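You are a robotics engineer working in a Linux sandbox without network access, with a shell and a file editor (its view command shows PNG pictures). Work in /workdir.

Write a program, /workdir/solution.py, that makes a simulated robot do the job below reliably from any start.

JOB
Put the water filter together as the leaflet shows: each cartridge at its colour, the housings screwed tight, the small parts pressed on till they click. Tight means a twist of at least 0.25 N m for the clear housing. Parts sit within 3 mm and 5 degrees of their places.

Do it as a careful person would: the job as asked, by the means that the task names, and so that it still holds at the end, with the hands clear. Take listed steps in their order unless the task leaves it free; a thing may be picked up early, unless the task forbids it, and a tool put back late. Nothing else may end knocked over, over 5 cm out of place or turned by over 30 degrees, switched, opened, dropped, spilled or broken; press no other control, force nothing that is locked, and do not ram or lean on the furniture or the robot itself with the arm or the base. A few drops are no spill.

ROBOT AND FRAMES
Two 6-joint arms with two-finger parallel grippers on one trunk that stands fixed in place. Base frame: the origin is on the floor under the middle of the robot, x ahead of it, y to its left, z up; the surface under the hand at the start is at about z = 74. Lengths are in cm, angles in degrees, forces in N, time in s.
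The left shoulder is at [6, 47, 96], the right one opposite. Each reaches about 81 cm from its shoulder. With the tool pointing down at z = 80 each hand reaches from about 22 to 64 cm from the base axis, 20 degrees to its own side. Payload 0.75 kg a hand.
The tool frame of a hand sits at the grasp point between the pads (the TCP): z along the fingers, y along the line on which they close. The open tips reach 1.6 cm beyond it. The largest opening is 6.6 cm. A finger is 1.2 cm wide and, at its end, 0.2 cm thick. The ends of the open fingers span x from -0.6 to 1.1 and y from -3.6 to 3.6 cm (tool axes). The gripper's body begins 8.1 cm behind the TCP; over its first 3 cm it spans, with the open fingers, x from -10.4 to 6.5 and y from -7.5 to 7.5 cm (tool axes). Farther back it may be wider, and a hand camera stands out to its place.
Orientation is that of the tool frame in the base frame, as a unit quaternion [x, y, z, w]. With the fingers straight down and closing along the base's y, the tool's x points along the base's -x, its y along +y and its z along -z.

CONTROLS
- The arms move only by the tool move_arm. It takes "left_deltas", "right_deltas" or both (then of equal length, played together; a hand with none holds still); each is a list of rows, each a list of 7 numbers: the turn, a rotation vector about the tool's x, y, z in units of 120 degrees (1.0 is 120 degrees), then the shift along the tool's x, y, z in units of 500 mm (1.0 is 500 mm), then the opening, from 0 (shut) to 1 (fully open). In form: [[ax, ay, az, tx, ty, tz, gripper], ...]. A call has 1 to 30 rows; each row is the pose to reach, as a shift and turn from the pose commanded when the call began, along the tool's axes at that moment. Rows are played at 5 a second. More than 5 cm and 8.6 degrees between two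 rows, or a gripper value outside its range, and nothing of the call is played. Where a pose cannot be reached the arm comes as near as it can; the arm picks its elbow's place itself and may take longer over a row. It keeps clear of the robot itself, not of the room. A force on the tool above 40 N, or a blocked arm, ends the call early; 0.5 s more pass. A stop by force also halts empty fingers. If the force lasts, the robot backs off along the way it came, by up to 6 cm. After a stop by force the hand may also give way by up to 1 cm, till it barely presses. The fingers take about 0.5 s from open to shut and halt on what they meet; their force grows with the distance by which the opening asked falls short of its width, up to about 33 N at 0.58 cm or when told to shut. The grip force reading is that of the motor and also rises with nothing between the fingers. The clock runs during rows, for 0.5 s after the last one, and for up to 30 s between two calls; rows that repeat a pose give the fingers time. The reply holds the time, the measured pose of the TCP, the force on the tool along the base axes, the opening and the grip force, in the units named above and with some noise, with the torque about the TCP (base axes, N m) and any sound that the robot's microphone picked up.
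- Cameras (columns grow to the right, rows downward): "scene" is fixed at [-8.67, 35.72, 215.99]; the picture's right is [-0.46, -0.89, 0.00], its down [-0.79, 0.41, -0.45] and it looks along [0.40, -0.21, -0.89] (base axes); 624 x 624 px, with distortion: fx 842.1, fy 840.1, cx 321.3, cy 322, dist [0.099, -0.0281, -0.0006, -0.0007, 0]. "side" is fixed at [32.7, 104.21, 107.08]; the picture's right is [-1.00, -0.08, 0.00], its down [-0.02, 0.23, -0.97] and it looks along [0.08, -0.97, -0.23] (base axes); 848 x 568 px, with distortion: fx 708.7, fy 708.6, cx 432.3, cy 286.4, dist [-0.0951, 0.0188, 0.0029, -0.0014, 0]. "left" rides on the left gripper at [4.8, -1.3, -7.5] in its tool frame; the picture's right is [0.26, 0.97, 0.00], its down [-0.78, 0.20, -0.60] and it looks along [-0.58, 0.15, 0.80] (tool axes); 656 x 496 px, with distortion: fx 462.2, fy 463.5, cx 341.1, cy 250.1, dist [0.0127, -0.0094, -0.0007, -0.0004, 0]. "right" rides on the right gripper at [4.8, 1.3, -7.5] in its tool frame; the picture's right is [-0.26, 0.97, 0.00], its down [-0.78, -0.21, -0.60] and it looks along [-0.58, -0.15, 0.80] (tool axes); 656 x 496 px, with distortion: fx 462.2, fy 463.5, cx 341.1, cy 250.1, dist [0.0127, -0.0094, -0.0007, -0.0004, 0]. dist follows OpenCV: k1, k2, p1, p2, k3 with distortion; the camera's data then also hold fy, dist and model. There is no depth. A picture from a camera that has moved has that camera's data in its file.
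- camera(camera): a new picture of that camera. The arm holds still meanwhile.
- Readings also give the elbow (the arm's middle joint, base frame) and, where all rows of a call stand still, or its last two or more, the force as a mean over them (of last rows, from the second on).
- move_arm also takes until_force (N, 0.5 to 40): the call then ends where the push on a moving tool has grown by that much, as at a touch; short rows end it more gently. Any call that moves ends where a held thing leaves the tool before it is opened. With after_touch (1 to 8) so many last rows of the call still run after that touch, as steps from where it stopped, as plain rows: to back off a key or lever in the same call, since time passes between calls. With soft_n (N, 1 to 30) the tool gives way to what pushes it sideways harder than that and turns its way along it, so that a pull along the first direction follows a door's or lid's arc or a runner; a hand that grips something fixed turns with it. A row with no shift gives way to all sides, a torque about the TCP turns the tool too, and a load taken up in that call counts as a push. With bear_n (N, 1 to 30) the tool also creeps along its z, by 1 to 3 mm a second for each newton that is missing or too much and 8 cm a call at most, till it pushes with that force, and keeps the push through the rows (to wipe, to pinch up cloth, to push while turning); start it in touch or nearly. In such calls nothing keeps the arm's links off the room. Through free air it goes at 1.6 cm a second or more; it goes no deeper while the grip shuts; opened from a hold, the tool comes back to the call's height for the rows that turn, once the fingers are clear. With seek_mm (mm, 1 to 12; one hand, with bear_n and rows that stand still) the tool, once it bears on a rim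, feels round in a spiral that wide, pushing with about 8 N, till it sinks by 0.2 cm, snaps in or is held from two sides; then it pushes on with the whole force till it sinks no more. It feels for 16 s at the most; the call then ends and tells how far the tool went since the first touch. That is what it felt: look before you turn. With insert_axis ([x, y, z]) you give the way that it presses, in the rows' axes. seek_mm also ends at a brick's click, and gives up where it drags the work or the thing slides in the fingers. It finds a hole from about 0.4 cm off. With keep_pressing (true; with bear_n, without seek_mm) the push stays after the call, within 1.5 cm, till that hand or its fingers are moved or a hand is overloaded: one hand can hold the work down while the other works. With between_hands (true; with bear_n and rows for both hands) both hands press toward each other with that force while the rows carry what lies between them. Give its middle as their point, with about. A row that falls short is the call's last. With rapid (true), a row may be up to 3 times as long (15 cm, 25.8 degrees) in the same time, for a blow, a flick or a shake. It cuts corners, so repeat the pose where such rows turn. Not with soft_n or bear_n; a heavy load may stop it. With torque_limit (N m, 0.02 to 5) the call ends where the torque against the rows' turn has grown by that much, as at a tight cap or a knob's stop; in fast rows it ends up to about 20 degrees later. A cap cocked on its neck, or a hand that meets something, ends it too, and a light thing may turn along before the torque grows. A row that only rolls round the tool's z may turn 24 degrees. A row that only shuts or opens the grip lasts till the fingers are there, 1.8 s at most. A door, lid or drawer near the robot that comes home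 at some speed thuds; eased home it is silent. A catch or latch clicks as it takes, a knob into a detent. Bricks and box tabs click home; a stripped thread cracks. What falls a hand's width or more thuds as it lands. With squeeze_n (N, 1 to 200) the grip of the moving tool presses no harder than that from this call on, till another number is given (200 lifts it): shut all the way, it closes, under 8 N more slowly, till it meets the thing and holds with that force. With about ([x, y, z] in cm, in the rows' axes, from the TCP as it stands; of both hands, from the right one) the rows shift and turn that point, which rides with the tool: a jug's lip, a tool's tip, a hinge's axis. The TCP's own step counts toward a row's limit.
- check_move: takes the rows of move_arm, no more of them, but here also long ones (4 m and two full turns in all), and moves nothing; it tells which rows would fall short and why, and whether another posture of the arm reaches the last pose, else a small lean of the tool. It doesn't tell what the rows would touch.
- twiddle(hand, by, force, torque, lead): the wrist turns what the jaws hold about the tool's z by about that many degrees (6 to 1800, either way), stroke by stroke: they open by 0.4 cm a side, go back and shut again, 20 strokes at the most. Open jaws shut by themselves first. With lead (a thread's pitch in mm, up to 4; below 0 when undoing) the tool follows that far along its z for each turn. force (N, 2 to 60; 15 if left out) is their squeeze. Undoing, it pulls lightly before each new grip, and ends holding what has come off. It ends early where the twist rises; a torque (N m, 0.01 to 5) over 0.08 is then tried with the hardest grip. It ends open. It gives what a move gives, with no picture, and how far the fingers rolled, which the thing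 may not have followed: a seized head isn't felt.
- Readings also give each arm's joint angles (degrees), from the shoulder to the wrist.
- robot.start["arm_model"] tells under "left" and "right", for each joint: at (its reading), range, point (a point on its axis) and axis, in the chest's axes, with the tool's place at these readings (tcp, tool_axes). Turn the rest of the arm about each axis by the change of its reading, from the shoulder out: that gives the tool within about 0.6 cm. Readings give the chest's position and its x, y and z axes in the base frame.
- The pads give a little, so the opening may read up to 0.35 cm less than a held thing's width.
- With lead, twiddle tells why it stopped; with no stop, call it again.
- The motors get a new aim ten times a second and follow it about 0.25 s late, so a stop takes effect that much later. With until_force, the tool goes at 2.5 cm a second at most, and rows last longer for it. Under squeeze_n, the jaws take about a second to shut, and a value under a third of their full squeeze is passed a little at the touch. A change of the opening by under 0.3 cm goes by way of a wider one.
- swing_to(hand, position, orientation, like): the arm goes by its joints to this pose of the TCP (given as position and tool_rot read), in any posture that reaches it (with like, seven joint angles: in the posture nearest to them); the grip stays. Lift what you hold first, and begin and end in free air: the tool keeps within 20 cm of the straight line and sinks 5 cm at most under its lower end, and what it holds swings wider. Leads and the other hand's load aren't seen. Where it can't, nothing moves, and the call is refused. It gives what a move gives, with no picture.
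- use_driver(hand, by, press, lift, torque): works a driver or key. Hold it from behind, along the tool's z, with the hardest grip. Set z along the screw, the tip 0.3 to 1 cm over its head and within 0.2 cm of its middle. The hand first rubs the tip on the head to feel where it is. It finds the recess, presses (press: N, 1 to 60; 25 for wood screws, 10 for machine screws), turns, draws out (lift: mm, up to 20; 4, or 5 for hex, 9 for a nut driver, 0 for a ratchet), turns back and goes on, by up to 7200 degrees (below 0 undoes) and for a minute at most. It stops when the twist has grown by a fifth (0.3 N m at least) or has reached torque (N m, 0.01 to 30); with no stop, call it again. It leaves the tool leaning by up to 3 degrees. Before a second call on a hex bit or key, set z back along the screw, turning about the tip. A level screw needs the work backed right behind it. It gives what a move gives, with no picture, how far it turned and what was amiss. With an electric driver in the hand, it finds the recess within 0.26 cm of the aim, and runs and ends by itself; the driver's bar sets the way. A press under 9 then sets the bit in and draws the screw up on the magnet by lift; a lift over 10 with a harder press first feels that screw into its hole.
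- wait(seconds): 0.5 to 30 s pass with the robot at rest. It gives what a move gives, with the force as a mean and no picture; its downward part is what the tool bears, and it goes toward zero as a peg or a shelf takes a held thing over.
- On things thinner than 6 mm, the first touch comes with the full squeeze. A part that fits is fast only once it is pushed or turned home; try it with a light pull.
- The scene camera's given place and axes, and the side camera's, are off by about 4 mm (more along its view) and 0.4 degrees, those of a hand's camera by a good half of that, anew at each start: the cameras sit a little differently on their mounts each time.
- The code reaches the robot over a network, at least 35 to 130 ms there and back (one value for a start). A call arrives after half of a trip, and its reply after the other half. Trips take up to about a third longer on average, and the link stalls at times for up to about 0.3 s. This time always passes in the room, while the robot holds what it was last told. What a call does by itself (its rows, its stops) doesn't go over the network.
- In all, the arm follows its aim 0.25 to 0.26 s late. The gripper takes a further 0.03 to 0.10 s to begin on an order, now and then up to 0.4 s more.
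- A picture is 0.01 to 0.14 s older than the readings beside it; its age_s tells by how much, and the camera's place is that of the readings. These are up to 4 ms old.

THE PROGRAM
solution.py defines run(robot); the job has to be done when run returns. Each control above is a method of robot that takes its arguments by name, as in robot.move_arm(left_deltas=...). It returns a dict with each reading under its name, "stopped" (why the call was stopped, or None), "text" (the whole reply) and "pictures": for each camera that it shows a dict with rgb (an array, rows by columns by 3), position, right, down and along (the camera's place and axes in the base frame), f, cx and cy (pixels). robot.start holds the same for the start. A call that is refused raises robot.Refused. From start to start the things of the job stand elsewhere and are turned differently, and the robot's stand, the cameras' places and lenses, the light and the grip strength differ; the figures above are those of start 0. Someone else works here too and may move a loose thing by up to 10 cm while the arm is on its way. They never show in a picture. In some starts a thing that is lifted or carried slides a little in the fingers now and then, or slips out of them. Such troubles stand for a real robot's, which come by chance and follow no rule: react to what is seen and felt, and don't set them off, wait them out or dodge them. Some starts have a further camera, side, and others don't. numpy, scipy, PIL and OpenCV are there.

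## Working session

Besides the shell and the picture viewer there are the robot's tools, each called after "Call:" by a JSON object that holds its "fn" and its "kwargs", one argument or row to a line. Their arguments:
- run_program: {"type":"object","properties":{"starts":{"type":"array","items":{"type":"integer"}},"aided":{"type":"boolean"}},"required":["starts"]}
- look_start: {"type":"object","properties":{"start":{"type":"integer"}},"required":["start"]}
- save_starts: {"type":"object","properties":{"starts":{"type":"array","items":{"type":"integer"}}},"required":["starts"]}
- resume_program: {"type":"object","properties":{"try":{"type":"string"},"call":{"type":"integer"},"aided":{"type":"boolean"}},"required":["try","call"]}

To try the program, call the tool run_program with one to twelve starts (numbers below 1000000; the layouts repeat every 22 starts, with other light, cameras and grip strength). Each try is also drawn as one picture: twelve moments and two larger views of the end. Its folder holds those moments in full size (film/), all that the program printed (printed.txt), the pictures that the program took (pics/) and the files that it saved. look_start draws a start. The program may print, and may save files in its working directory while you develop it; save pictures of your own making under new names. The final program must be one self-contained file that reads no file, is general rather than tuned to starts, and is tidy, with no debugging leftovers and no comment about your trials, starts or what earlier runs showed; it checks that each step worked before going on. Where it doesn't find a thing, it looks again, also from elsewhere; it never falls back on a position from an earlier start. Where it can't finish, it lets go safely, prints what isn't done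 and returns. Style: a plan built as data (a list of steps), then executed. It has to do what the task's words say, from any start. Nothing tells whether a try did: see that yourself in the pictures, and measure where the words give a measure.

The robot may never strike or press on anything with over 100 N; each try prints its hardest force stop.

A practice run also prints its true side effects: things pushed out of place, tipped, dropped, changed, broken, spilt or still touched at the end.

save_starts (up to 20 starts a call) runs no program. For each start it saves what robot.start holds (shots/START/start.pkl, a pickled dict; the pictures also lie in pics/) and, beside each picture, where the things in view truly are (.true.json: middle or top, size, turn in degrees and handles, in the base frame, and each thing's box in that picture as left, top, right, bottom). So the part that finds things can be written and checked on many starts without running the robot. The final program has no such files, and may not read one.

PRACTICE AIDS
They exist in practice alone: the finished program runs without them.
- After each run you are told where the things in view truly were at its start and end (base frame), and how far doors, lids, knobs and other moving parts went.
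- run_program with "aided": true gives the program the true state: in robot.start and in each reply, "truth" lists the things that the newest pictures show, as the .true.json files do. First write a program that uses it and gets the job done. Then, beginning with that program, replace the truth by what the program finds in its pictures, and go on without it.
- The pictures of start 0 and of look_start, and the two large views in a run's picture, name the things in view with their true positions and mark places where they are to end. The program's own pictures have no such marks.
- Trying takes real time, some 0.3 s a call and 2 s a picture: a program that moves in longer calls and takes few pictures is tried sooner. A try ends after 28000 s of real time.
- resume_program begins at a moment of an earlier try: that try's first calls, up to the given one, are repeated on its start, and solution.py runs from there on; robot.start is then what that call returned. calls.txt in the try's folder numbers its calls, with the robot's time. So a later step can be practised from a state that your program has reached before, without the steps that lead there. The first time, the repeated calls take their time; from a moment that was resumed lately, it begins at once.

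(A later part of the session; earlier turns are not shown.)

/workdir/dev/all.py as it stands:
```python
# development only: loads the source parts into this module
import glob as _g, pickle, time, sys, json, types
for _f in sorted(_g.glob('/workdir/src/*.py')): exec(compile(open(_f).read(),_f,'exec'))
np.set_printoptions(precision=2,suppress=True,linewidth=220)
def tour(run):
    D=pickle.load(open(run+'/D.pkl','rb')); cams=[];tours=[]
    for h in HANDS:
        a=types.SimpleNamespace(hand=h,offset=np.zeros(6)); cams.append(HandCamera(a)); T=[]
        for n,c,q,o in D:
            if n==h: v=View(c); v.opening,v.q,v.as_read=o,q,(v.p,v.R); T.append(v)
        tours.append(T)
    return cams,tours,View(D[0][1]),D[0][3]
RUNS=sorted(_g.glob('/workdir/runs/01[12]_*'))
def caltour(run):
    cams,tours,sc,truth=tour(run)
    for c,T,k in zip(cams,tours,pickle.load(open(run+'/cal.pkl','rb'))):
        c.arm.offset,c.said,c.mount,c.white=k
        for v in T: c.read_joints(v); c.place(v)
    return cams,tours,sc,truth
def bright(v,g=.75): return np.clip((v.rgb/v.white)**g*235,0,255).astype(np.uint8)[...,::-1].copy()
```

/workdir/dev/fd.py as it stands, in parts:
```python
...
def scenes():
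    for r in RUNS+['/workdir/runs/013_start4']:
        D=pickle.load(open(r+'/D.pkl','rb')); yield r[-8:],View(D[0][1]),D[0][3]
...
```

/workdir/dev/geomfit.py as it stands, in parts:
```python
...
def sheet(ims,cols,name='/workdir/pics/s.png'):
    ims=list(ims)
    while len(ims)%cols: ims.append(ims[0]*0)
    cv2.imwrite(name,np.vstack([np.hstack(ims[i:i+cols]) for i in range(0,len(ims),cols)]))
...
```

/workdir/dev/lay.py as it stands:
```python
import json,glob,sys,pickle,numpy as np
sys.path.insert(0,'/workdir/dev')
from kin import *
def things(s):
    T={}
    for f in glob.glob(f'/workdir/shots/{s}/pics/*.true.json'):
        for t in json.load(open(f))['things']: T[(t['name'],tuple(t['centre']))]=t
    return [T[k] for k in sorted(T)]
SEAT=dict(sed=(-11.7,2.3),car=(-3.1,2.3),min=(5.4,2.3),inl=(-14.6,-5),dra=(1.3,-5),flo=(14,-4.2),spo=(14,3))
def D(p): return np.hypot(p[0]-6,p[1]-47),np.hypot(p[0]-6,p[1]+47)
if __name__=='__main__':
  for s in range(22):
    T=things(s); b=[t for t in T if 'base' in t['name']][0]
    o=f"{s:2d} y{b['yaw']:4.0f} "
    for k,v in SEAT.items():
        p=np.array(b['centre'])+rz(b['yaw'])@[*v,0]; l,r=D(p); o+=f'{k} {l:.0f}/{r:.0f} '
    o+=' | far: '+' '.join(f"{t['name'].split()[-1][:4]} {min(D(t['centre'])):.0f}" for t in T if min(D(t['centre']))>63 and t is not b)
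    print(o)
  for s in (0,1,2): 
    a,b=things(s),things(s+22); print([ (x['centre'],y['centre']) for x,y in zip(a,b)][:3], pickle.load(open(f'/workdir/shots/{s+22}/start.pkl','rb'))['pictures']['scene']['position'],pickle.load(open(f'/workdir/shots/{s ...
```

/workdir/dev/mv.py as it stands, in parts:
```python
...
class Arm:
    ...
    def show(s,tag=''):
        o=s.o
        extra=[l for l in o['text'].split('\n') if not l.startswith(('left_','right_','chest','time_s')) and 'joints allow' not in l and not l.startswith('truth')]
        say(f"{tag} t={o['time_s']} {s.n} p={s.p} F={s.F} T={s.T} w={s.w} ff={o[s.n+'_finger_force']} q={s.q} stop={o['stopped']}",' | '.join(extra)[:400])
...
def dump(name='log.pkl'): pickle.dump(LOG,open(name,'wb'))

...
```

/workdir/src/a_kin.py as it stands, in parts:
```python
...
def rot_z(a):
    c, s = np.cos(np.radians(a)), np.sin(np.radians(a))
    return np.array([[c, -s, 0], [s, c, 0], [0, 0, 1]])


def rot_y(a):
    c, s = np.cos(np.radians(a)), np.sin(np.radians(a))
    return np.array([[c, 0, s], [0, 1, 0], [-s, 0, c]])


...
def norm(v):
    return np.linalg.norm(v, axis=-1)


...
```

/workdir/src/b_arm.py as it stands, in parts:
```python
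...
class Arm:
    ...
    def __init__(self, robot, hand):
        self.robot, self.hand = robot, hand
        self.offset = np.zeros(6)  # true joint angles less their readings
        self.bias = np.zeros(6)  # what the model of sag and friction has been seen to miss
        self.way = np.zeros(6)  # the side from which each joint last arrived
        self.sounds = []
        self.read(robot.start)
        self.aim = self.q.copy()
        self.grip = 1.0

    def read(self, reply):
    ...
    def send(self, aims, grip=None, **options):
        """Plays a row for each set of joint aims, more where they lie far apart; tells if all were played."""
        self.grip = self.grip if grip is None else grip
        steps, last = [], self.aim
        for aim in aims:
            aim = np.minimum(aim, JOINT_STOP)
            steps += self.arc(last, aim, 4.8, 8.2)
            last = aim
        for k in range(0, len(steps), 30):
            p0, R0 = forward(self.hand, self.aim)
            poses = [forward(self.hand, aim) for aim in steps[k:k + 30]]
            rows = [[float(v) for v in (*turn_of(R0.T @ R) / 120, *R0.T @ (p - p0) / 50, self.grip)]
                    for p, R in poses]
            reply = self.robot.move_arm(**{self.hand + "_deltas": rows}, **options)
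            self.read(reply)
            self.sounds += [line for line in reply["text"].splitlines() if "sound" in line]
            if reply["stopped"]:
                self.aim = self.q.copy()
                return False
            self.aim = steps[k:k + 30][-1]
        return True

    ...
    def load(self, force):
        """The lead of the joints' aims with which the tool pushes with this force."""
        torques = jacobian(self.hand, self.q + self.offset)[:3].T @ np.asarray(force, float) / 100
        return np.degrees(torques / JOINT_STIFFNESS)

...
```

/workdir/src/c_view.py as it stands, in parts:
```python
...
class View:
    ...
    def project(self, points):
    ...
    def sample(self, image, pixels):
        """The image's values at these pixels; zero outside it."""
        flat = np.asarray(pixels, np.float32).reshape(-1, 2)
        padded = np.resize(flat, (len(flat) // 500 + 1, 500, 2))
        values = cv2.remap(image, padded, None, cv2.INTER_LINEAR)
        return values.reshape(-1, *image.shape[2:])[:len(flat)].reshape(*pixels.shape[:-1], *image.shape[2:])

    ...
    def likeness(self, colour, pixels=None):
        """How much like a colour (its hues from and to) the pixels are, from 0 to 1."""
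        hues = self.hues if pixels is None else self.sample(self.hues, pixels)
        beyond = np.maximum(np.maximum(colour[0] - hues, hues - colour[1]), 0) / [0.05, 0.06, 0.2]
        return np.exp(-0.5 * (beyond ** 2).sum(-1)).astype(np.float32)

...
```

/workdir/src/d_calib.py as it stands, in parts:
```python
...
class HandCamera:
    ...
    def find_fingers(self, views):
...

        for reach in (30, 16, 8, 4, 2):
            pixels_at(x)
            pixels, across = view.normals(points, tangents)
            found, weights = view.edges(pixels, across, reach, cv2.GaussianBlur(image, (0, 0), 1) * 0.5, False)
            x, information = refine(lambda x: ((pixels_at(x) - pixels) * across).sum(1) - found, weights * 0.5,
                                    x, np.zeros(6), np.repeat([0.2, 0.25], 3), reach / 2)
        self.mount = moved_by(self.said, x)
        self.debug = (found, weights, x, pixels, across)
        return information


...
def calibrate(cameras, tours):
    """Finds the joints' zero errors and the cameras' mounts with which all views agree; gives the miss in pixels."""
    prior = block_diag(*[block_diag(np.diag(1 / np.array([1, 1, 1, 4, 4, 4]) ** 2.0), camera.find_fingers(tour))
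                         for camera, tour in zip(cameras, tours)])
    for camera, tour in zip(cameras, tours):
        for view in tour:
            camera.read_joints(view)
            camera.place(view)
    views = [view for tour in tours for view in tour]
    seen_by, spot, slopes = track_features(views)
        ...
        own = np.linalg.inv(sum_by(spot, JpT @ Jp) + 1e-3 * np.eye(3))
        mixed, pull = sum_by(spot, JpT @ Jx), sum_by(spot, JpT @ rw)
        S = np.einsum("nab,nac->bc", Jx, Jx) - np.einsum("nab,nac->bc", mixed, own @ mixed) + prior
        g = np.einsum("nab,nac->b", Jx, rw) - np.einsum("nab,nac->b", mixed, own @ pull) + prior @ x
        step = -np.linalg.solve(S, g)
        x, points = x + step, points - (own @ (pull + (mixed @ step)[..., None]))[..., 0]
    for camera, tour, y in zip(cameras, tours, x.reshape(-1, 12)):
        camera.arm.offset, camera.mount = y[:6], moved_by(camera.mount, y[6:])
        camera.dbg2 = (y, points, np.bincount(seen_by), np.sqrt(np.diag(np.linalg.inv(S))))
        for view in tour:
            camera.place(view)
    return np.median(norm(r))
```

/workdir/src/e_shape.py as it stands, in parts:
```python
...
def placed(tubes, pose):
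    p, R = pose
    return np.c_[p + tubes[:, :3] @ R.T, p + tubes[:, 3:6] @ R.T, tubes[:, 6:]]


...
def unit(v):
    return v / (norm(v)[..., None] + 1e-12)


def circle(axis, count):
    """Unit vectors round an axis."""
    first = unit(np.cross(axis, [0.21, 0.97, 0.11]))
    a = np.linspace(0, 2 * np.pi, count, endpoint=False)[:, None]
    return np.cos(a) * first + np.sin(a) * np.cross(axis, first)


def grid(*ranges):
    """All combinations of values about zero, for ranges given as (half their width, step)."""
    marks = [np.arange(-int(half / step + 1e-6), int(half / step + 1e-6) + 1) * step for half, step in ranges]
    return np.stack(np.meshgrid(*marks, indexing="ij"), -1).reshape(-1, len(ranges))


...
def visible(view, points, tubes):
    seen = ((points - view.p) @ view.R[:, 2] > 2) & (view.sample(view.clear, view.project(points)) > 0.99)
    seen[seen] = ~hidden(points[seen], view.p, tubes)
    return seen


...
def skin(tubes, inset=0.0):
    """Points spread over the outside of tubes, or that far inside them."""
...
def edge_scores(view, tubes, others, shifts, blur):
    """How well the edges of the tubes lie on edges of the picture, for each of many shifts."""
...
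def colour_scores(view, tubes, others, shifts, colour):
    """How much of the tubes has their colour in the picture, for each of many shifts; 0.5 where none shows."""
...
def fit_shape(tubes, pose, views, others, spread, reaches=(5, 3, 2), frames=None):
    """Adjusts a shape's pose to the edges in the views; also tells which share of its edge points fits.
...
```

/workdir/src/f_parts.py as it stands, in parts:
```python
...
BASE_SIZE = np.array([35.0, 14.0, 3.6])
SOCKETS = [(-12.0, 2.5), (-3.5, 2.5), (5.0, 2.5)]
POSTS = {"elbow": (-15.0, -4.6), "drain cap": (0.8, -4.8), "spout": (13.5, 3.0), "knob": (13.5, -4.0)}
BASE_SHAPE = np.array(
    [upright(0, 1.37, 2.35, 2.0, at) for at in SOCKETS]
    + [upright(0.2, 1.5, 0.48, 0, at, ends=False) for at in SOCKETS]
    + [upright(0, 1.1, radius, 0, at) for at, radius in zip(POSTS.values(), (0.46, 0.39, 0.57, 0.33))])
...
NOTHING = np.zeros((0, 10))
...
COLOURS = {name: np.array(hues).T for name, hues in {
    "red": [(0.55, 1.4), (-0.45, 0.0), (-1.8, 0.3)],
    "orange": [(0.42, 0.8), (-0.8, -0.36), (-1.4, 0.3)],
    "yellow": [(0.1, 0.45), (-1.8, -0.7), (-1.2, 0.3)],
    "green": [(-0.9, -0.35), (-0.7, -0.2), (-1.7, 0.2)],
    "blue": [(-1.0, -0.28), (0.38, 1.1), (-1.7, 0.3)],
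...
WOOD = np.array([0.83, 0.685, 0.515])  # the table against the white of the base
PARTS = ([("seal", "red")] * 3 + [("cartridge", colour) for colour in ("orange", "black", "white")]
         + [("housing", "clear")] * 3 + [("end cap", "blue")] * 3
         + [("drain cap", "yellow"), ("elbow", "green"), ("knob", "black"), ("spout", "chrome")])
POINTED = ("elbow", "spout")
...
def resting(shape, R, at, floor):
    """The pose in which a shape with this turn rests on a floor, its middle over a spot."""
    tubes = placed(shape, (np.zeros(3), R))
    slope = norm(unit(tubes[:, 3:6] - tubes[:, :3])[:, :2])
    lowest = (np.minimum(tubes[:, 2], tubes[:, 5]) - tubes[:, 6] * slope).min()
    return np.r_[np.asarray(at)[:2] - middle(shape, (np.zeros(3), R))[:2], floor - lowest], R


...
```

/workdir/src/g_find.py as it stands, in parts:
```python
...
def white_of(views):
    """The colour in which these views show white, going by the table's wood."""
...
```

View /workdir/start0/pics/000_scene.png

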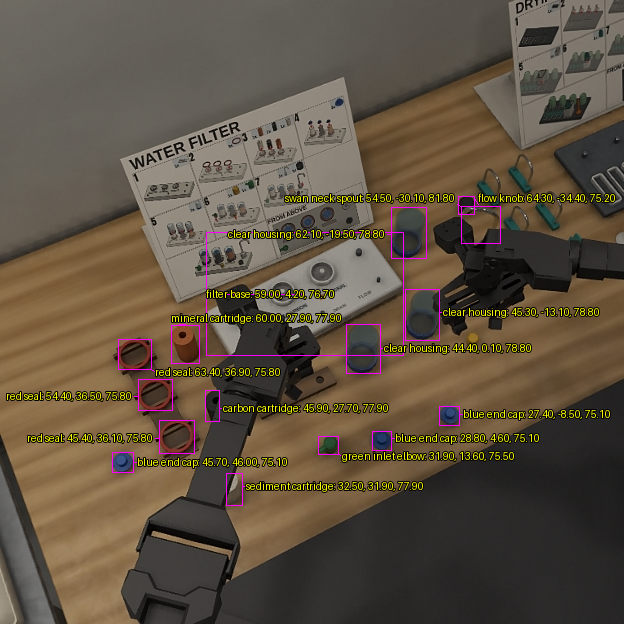

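View /workdir/start0/pics/000_side.png

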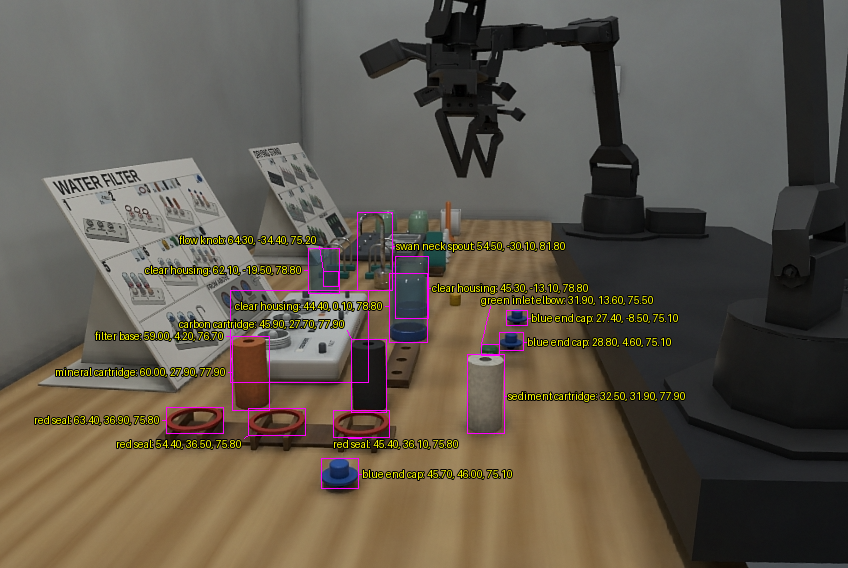

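```bash
cd /workdir; python dev/lay.py | head -24; cat > /tmp/a.py <<'E'
import sys; sys.path.insert(0,'/workdir/dev')
from fd import *
ims=[]
for n,v,t in scenes():
    v.white=white_of([v]); im=bright(v); cv2.putText(im,n,(5,20),0,.7,(0,255,255),2); ims.append(im)
print([i.shape for i in ims])
sheet([cv2.resize(i,(624,624)) for i in ims[:6]],3)
E
python /tmp/a.py
```

```text
 0 y -86 sed 63/83 car 68/77 min 74/72 inl 55/81 dra 65/69 flo 76/62 spo 80/68  | far: 
 1 y -90 sed 65/78 car 70/72 min 76/67 inl 57/76 dra 68/64 flo 78/57 spo 83/63  | far: cart 64 hous 72 cart 74
 2 y  92 sed 73/68 car 67/74 min 62/80 inl 80/73 dra 70/82 flo 63/91 spo 57/86  | far: cap 66 knob 69
 3 y  88 sed 71/69 car 65/75 min 61/81 inl 78/72 dra 69/83 flo 63/92 spo 56/88  | far: hous 63 spou 69
 4 y -90 sed 59/86 car 64/79 min 69/73 inl 51/84 dra 60/71 flo 70/63 spo 75/68  | far: hous 67 seal 64
 5 y  91 sed 71/71 car 66/77 min 61/83 inl 79/75 dra 69/85 flo 63/94 spo 56/89  | far: hous 64 cart 70 seal 66
 6 y -97 sed 64/87 car 67/80 min 72/74 inl 56/86 dra 63/72 flo 72/63 spo 77/68  | far: hous 67 cart 66
 7 y -89 sed 75/69 car 81/64 min 87/60 inl 67/65 dra 80/56 flo 91/51 spo 95/58  | far: hous 69 cart 64 seal 65
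 8 y -87 sed 61/87 car 66/81 min 71/76 inl 54/85 dra 63/73 flo 73/65 spo 77/71  | far: hous 66
 9 y -90 sed 77/77 car 83/72 min 89/68 inl 70/73 dra 81/63 flo 91/58 spo 96/65  | far: cart 69 seal 68
10 y -94 sed 60/87 car 64/81 min 68/74 inl 52/86 dra 60/73 flo 69/63 spo 74/68  | far: hous 67 seal 66
11 y -94 sed 66/97 car 68/91 min 72/84 inl 58/96 dra 63/83 flo 71/73 spo 77/79  | far: hous 64 hous 66 cart 64
12 y -93 sed 65/87 car 69/81 min 73/75 inl 57/85 dra 65/72 flo 74/64 spo 79/70  | far: hous 70 cart 76
13 y -94 sed 65/81 car 69/74 min 74/68 inl 57/79 dra 66/66 flo 75/58 spo 80/64  | far: cart 63 seal 64
14 y -91 sed 75/74 car 80/69 min 86/64 inl 67/71 dra 78/60 flo 89/55 spo 93/62  | far: hous 69 cart 64
15 y -92 sed 64/79 car 69/72 min 75/67 inl 57/76 dra 67/64 flo 77/56 spo 82/62  | far: hous 67 cart 70 seal 67
16 y -97 sed 73/75 car 77/69 min 83/63 inl 65/73 dra 75/60 flo 84/53 spo 89/59  | far: cart 67 cart 74
17 y -94 sed 62/87 car 65/80 min 70/74 inl 54/86 dra 62/72 flo 70/63 spo 76/69  | far: hous 67
18 y -89 sed 71/69 car 78/64 min 84/60 inl 64/66 dra 77/55 flo 88/50 spo 92/57  | far: hous 66 cart 64 seal 69
19 y -90 sed 61/88 car 65/82 min 70/76 inl 53/86 dra 61/74 flo 70/65 spo 76/71  | far: hous 63 seal 68
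20 y -94 sed 74/73 car 79/67 min 85/63 inl 66/70 dra 77/59 flo 87/53 spo 92/59  | far: hous 72 cart 71 seal 66
21 y -90 sed 60/86 car 64/80 min 69/74 inl 52/84 dra 61/72 flo 70/63 spo 75/69  | far: hous 66 cart 70
[([27.4, -8.5, 75.1], [27.4, -8.5, 75.1]), ([28.8, 4.6, 75.1], [28.8, 4.6, 75.1]), ([45.7, 46.0, 75.1], [45.7, 46.0, 75.1])] [ 44.5   13.47 226.76] [ -8.67  35.72 215.99]
[([31.1, 3.6, 75.1], [31.1, 3.6, 75.1]), ([44.6, -10.5, 75.1], [44.6, -10.5, 75.1]), ([49.6, 21.7, 75.1], [49.6, 21.7, 75.1])] [  5.25   7.82 219.4 ] [ 21.32  12.22 186.89]
[(624, 624, 3), (624, 624, 3), (624, 624, 3), (624, 624, 3), (624, 624, 3), (624, 624, 3), (624, 624, 3)]
```

View /workdir/pics/s.png

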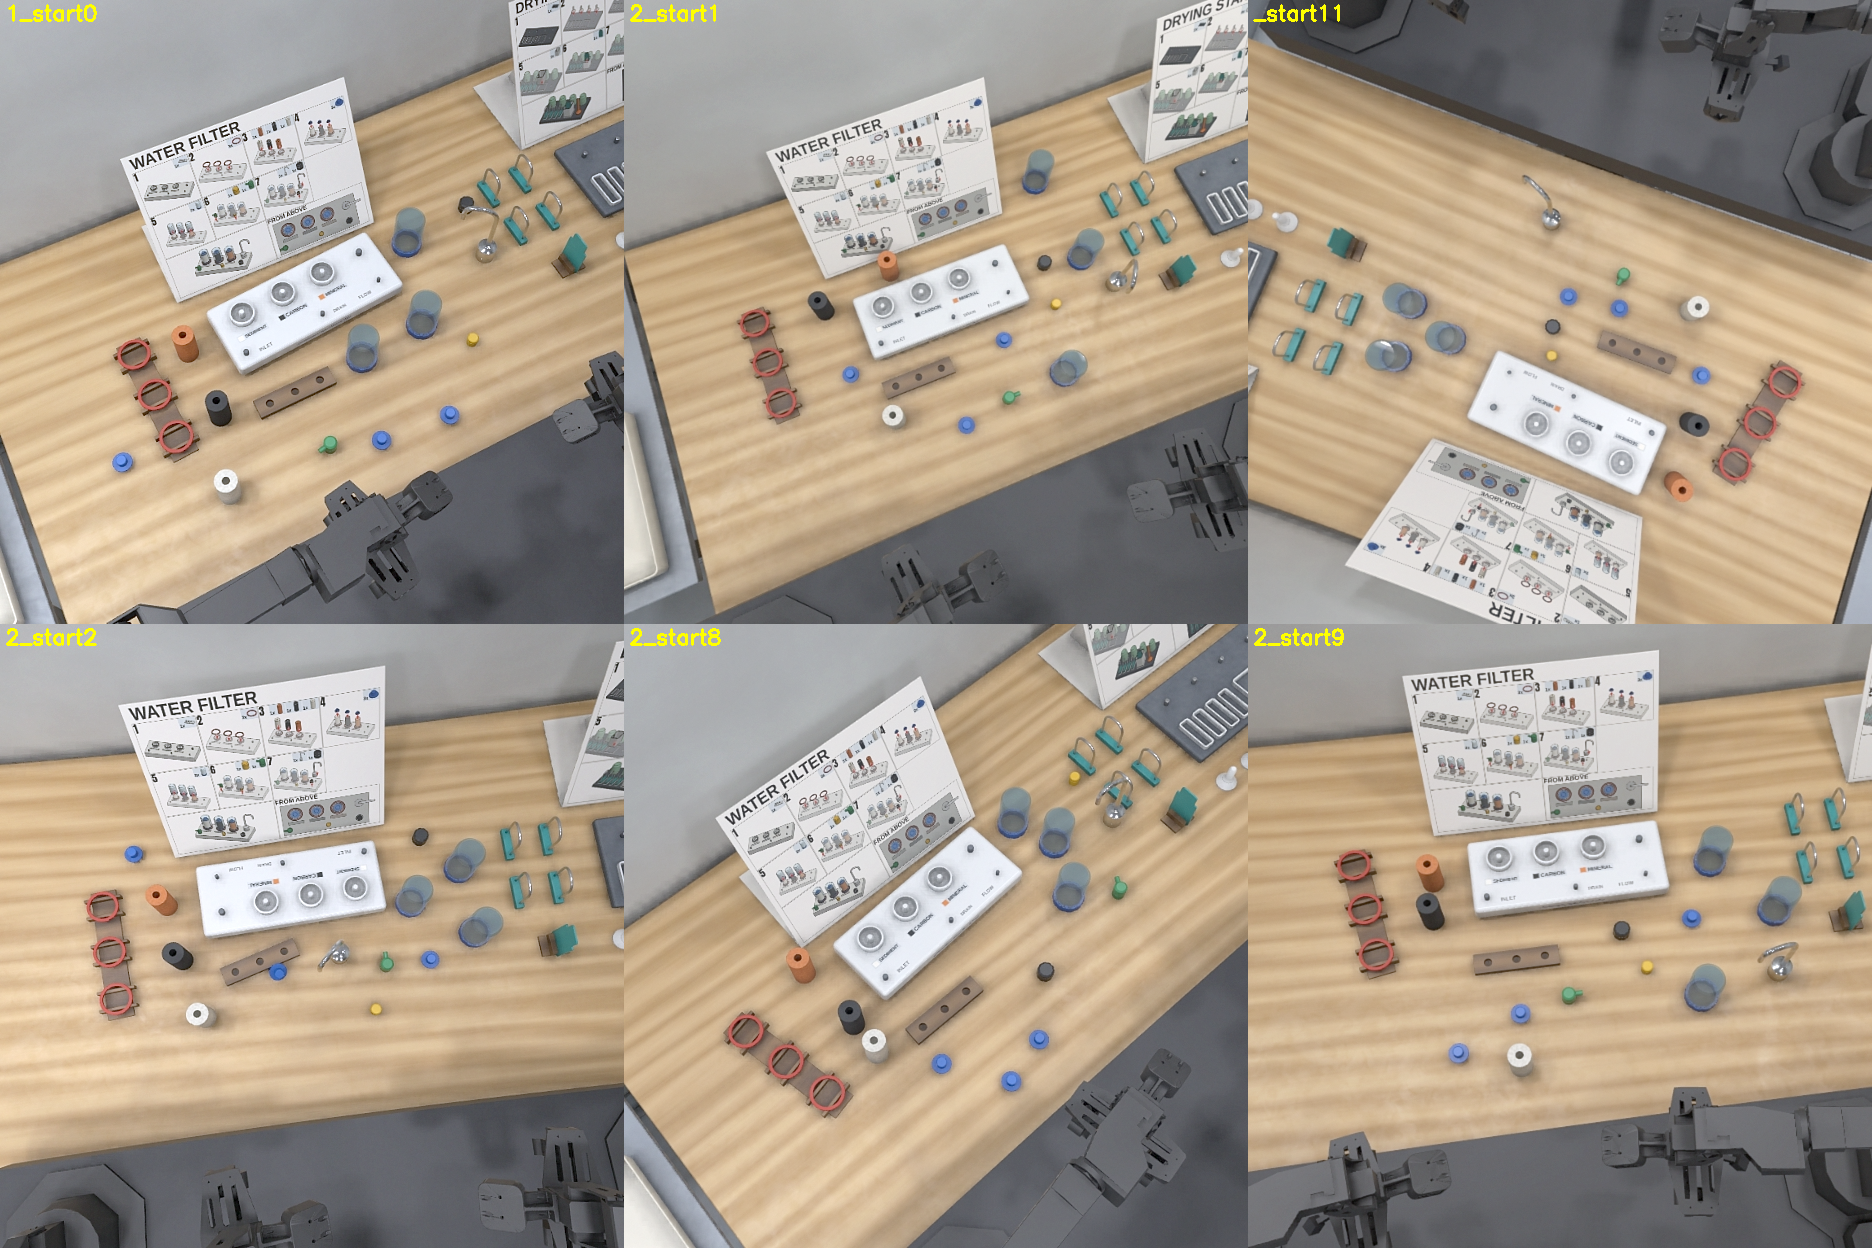

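```bash
cd /workdir; python - <<'E'
import re
s=open('src/b_arm.py').read()
s=s.replace('''            self.sounds += [line for line in reply["text"].splitlines() if "sound" in line]
''','''            self.heard += str(reply.get("heard", ""))
''').replace("        self.sounds = []\n","        self.heard = \"\"\n")
open('src/b_arm.py','w').write(s)
s=open('src/d_calib.py').read()
s=s.replace("        self.debug = (found, weights, x, pixels, across)\n","").replace("        camera.dbg2 = (y, points, np.bincount(seen_by), np.sqrt(np.diag(np.linalg.inv(S))))\n","")
s=s.replace('''with which all views agree; gives the miss in pixels."""''','''with which all views agree.
    Gives the spots that were seen, in the room, and the remaining miss in pixels."""''').replace("    return np.median(norm(r))","    return points, np.median(norm(r))")
open('src/d_calib.py','w').write(s)
E
cat > /tmp/a.py <<'E'
import sys; sys.path.insert(0,'/workdir/dev')
from geomfit import *
for r in RUNS+['/workdir/runs/013_start4']:
    cams,tours,sc,truth=tour(r); t0=time.time(); P,m=calibrate(cams,tours)
    pickle.dump((cams,tours,sc,truth,P),open('/tmp/t_'+r.split('start')[1]+'.pkl','wb'))
    b=[t for t in truth if 'base' in t['name']][0]
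    Q=P[(P[:,2]>79)&(P[:,2]<104)&(norm(P[:,:2]-b['centre'][:2])<40)]; rng=np.random.default_rng(0); best=(0,)
    for _ in range(300):
        a,c,d=Q[rng.choice(len(Q),3,replace=False)]; n=unit(np.cross(c-a,d-a)); k=np.abs((Q-a)@n)<.3
        best=max(best,(k.sum(),_,k))
    I=Q[best[2]]; c=I.mean(0); n=np.linalg.svd(I-c)[2][2]; n*=np.sign(n[2]); u=unit(np.cross(UP,n)); w=np.cross(n,u)
    foot=c-w*(c[2]-74)/w[2]
    print(r[-8:],round(m,2),round(time.time()-t0),len(P),len(Q),len(I),'n',n,'foot',foot-b['centre'],'u',np.percentile((I-foot)@u,[0,1,99,100]),'w',np.percentile((I-foot)@w,[0,1,99,100]))
E
python /tmp/a.py; python - <<'E'
import pickle,glob
import sys; sys.path.insert(0,'/workdir/dev')
f=open('/workdir/runs/023_start4/calls.pkl','rb')
try:
    while 1:
        n,kw,o=pickle.load(f)
        if o.get('heard'): print(repr(o['heard']),list(o))
except EOFError: pass
E
```

```text
1_start0 0.32 4 773 627 627 n [-0.85  0.03  0.53] foot [ 9.54  2.46 -2.7 ] u [-18.56 -17.65  20.95  22.89] w [ 0.37  6.37 30.31 30.78]
2_start1 0.34 5 823 657 608 n [-0.87 -0.01  0.5 ] foot [13.88  2.06 -2.7 ] u [-21.24 -18.24  20.13  21.11] w [ 5.79  6.04 30.06 30.39]
_start11 0.3 3 1049 842 784 n [-0.87 -0.    0.5 ] foot [10.99  0.39 -2.7 ] u [-20.1  -18.23  20.4   21.5 ] w [ 5.78  6.04 30.49 30.71]
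2_start2 0.3 3 928 783 747 n [-0.87 -0.04  0.5 ] foot [ 9.9   3.74 -2.7 ] u [-17.57 -17.18  20.81  23.91] w [ 5.82  6.07 30.39 30.52]
2_start8 0.35 3 1002 804 771 n [-0.86  0.01  0.5 ] foot [ 9.7   2.21 -2.7 ] u [-18.84 -18.03  19.74  21.17] w [ 5.71  6.16 29.76 30.32]
2_start9 0.35 3 976 743 716 n [-0.86  0.    0.5 ] foot [10.21  4.09 -2.7 ] u [-18.94 -17.94  19.43  21.48] w [ 5.84  6.08 29.18 29.64]
3_start4 0.31 3 942 769 730 n [-0.87 -0.02  0.5 ] foot [13.66  2.38 -2.7 ] u [-18.59 -17.76  20.39  21.92] w [ 5.64  6.08 30.39 31.26]
'snap' ['stopped', 'text', 'time_s', 'left_position', 'left_tool_rot', 'left_contact_force', 'left_torque', 'left_opening', 'left_finger_force', 'left_joint angles', 'left_elbow', 'right_position', 'right_tool_rot', 'right_contact_force', 'right_torque', 'right_opening', 'right_finger_force', 'right_joint angles', 'right_elbow', "right joints allow a turn about the tool's z of", 'chest position', 'chest axes', 'heard', 'truth', 'pictures']
'pop' ['stopped', 'text', 'time_s', 'left_position', 'left_tool_rot', 'left_contact_force', 'left_torque', 'left_opening', 'left_finger_force', 'left_joint angles', 'left_elbow', 'right_position', 'right_tool_rot', 'right_contact_force', 'right_torque', 'right_opening', 'right_finger_force', 'right_joint angles', 'right_elbow', "right joints allow a turn about the tool's z of", 'chest position', 'chest axes', 'heard', 'truth', 'pictures']
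```

```bash
cd /workdir; cat > src/g_find.py <<'E'


# ---------------------------------------------------------------- finding things

WORK_AREA = np.array([[20.0, -58.0], [86.0, 66.0]])


def table_spots(step, area=WORK_AREA, z=TABLE):
    half = (area[1] - area[0]) / 2
    return np.r_[area.mean(0), z] + grid((half[0], step), (half[1], step), (0, 1))


def beyond_base(base, points):
    """How far outside the base's outline the points lie."""
    return (np.abs((points - base[0]) @ base[1])[..., :2] - BASE_SIZE[:2] / 2).max(-1)


def white_of(views):
    """The colour in which these views show white, going by the table's wood."""
    spots, colours = table_spots(1.0, np.array([[24.0, -35.0], [55.0, 45.0]])), []
    for view in views:
        colours.append(view.sample(view.rgb, view.project(spots[visible(view, spots, NOTHING)])))
    colours = np.vstack(colours).astype(float) + 1
    warmth = np.log(colours[:, 0] / colours[:, 2])
    warm = colours[warmth > np.percentile(warmth, 35)]
    return np.median(warm[warm[:, 0] > 0.75 * np.percentile(warm[:, 0], 70)], 0) / WOOD


def find_base(view):
    """The rough pose of the white base in a view from above, for either way round."""
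    step, best = 0.5, (-np.inf,)
    spots = table_spots(step, np.array([[25.0, -50.0], [95.0, 50.0]]), TABLE + BASE_SIZE[2])
    white = view.likeness(COLOURS["white"], view.project(spots)).reshape(-1, int(100 / step) + 1)
    offsets = grid((22, step), (22, step))
    for yaw in range(0, 180, 3):
        beyond = (np.abs(offsets @ rot_z(yaw)[:2, :2]) - BASE_SIZE[:2] / 2).max(1)
        inside, round_ = beyond < 0, (beyond > 1.2) & (beyond < 3.5)
        kernel = (inside / inside.sum() - round_ / round_.sum()).reshape(int(44 / step) + 1, -1)
        score = cv2.filter2D(white, -1, kernel.astype(np.float32), borderType=cv2.BORDER_CONSTANT)
        best = max(best, (score.max(), yaw, score.argmax()))
    return [(spots[best[2]], rot_z(best[1] + turn)) for turn in (0, 180)]


def fit_base(shape, guesses, views, others, wide, rise=0.3):
    """The base's pose near one of the guesses that suits the views best, and how well it does."""
    found = []
    for (p, R), turn in itertools.product(guesses, np.arange(-2, 3) * wide):
        pose, shifts = (p, rot_z(turn) @ R), grid((wide, wide / 7), (wide, wide / 7), (0, 1))
        scores = sum(edge_scores(view, placed(shape, pose), others, shifts,
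                                 max(0.8, wide / 7 * view.focal[0] / norm(view.p - p) / 2)) for view in views)
        found.append((scores.max(), p + shifts[scores.argmax()], pose[1]))
    found.sort(key=lambda item: -item[0])
    return max((fit_shape(shape, item[1:], views, others, [0.3, 0.3, rise, 0.002, 0.002, 1.0], (8, 5, 3, 2))
                for item in found[:2]), key=lambda fit: fit[1])


def read_patches(base, views):
    """The cartridges' colours in the order of the sockets, from the patches printed beside them."""
    def match(colour, socket):
        spot = base[0] + base[1] @ [*np.add(socket, PATCH), 0]
        return sum(view.likeness(COLOURS[colour], view.project(spot + grid((0.3, 0.3), (0.3, 0.3), (0, 1)))).mean()
                   for view in views)

    colours = [colour for kind, colour in PARTS if kind == "cartridge"]
    return max(itertools.permutations(colours), key=lambda order: sum(map(match, order, SOCKETS)))


def find_leaflet(points, base):
    """The plane that holds most of the spots seen behind the base: its foot, its axes and its size."""
    points = points[(points[:, 2] > base[0][2] + 1.5) & (norm(points - base[0]) < 50)]
    trios = points[np.random.default_rng(0).integers(len(points), size=(300, 3))]
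    normals = unit(np.cross(trios[:, 1] - trios[:, 0], trios[:, 2] - trios[:, 0]))
    on = np.abs(np.einsum("tnk,tk->tn", points - trios[:, :1], normals)) < 0.3 * norm(normals)[:, None]
    points = points[on[on.sum(1).argmax()]]
    normal = np.linalg.svd(points - points.mean(0), full_matrices=False)[2][2]
    along = unit(np.cross(UP, normal * np.sign(normal[2])))
    R = np.c_[along, np.cross(normal * np.sign(normal[2]), along), normal * np.sign(normal[2])]
    low, high = np.percentile((points - points.mean(0)) @ R, [1, 99], axis=0)
    down = (points.mean(0)[2] - base[0][2] + BASE_SIZE[2]) / R[2, 1]
    foot = points.mean(0) + R @ [(low[0] + high[0]) / 2, -down, 0]
    return foot, R, (high[0] - low[0] + 7, high[1] + down + 3)


def stances(kind, toppled):
    """The turns in which a part can rest on the table: standing, or else toppled."""
    if not toppled:
        return [rot_z(yaw) for yaw in (range(0, 360, 15) if kind in POINTED else [0])]
    if kind == "spout":
        return [rot_z(yaw) @ rot_y(94) @ rot_z(roll) for yaw in range(0, 360, 10) for roll in (-90, 90)]
    pitches = {"seal": (), "end cap": (34, 126)}.get(kind, (90,))
    rolls = (-100, 180, 100) if kind == "elbow" else (0,)
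    turns = [rot_z(yaw) @ rot_y(pitch) @ rot_z(roll)
             for pitch in pitches for yaw in range(0, 360, 15) for roll in rolls]
    return turns + [R @ rot_y(180) for R in stances(kind, False) if kind not in ("seal", "cartridge")]


def part_scores(part, pose, views, others, shifts, step):
    """How well the part explains the views for each of many shifts that lie `step` apart."""
    tubes, total = placed(part.shape, pose), 0
    for view in views:
        blur = np.clip(0.45 * step * view.focal[0] / norm(view.p - pose[0]), 0.8, 6)
        edges = edge_scores(view, tubes, others, shifts, blur) * max(1, blur / 2) ** 0.7
        total += (np.maximum(edges, 0) + 0.1) * colour_scores(view, tubes, others, shifts, COLOURS[part.colour])
    return total / len(views)


def best_near(part, guesses, views, others, wide, rise=0.0):
    """The best score of the part within `wide` of one of the guesses, and its pose there."""
    step = max(wide / 6, 0.12)
    shifts, found = grid((wide, step), (wide, step), (rise, step)), []
    for p, R in guesses:
        scores = part_scores(part, (p, R), views, others, shifts, step)
        found.append((scores.max(), (p + shifts[scores.argmax()], R)))
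    return max(found, key=lambda item: item[0])


def shown(part, pose, view, others):
    """The share of the part that this view would show."""
    return visible(view, skin(placed(part.shape, pose)), others).mean()


def sightings(part, view, others, spots, turns):
    """Poses over the spots, which lie level, in which the part may rest, going by one view; with their scores."""
    mark = resting(part.shape, turns[0], (0, 0), 0)
    mark = mark[0] + mark[1] @ [part.shape[0, 7] + 0.25, 0, part.shape[0, 5] * 0.9]
    like = view.likeness(COLOURS[part.colour]) * (1 - view.likeness(COLOURS["wood"])) * view.clear
    spots = spots[view.sample(cv2.dilate(like, np.ones((5, 5))), view.project(spots + mark)) > 0.5]
    tiles, found = np.unique(spots[:, :2] // 14, axis=0, return_inverse=True)[1], []
    for tile in np.unique(tiles):
        here = spots[tiles == tile]
        centre = here.mean(0)
        poses = [resting(part.shape, R, centre, centre[2]) for R in turns]
        scores = np.array([part_scores(part, pose, [view], others, here - centre, 0.35) for pose in poses])
        best, turn = scores.max(0), scores.argmax(0)
        while best.max() > 0.2:
            k = best.argmax()
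            found.append((best[k], (poses[turn[k]][0] + here[k] - centre, turns[turn[k]])))
            best[norm(here - here[k]) < 3] = 0
    return found
E
python - <<'E'
s=open('/workdir/src/f_parts.py').read()
s=s.replace('''POSTS = {''','''PATCH = (-2.3, -4.2)  # a socket's colour patch, from its middle
POSTS = {''')
open('/workdir/src/f_parts.py','w').write(s)
E
cat > /tmp/a.py <<'E'
import sys; sys.path.insert(0,'/workdir/dev')
from geomfit import *
ims=[]
for s in (0,2,11,9):
    cams,tours,sc,truth,P=pickle.load(open(f'/tmp/t_{s}.pkl','rb'))
    for T in tours:
        w=white_of(T)
        for v in T: v.white=w
    V=tours[0]+tours[1]; sc.white=white_of([sc]); t0=time.time()
    b0,q=fit_base(BASE_SHAPE,find_base(sc),[sc],NOTHING,1.8,.01); b,q2=fit_base(BASE_SHAPE,[b0],V,NOTHING,1.8,.5)
    print(s,b0[0],q,b[0],q2,read_patches(b,V),round(time.time()-t0,1))
    G=grid((18,.05),(7.5,.05),(0,1)); I=np.median([v.sample(v.tones,v.project(b[0]+G@b[1].T)) for v in V if v.sample(v.clear,v.project(b[0][None]))>.9],0).reshape(721,301,3).transpose(1,0,2)[::-1]
    im=np.ascontiguousarray(np.clip(I*220,0,255).astype(np.uint8)[...,::-1])
    for so in SOCKETS: u,w=np.add(so,PATCH); cv2.circle(im,(int((u+18)*20),int((7.5-w)*20)),3,(255,0,255),-1)
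    ims.append(im)
sheet(ims,2)
E
python /tmp/a.py
```

```text
0 [59.19  3.88 77.6 ] 0.7912712097167969 [58.69  4.07 77.36] 0.8315421938896179 ('white', 'black', 'orange') 1.7
2 [61.17  9.34 77.6 ] 0.734375 [60.39  8.76 77.69] 0.7230013608932495 ('white', 'black', 'orange') 1.8
11 [66.63 15.73 77.6 ] 0.7675080895423889 [65.37 16.45 77.73] 0.7469295859336853 ('white', 'black', 'orange') 1.9
9 [ 64.75 -12.03  77.6 ] 0.7643487453460693 [ 64.55 -12.13  77.14] 0.7585582733154297 ('white', 'black', 'orange') 1.8
```

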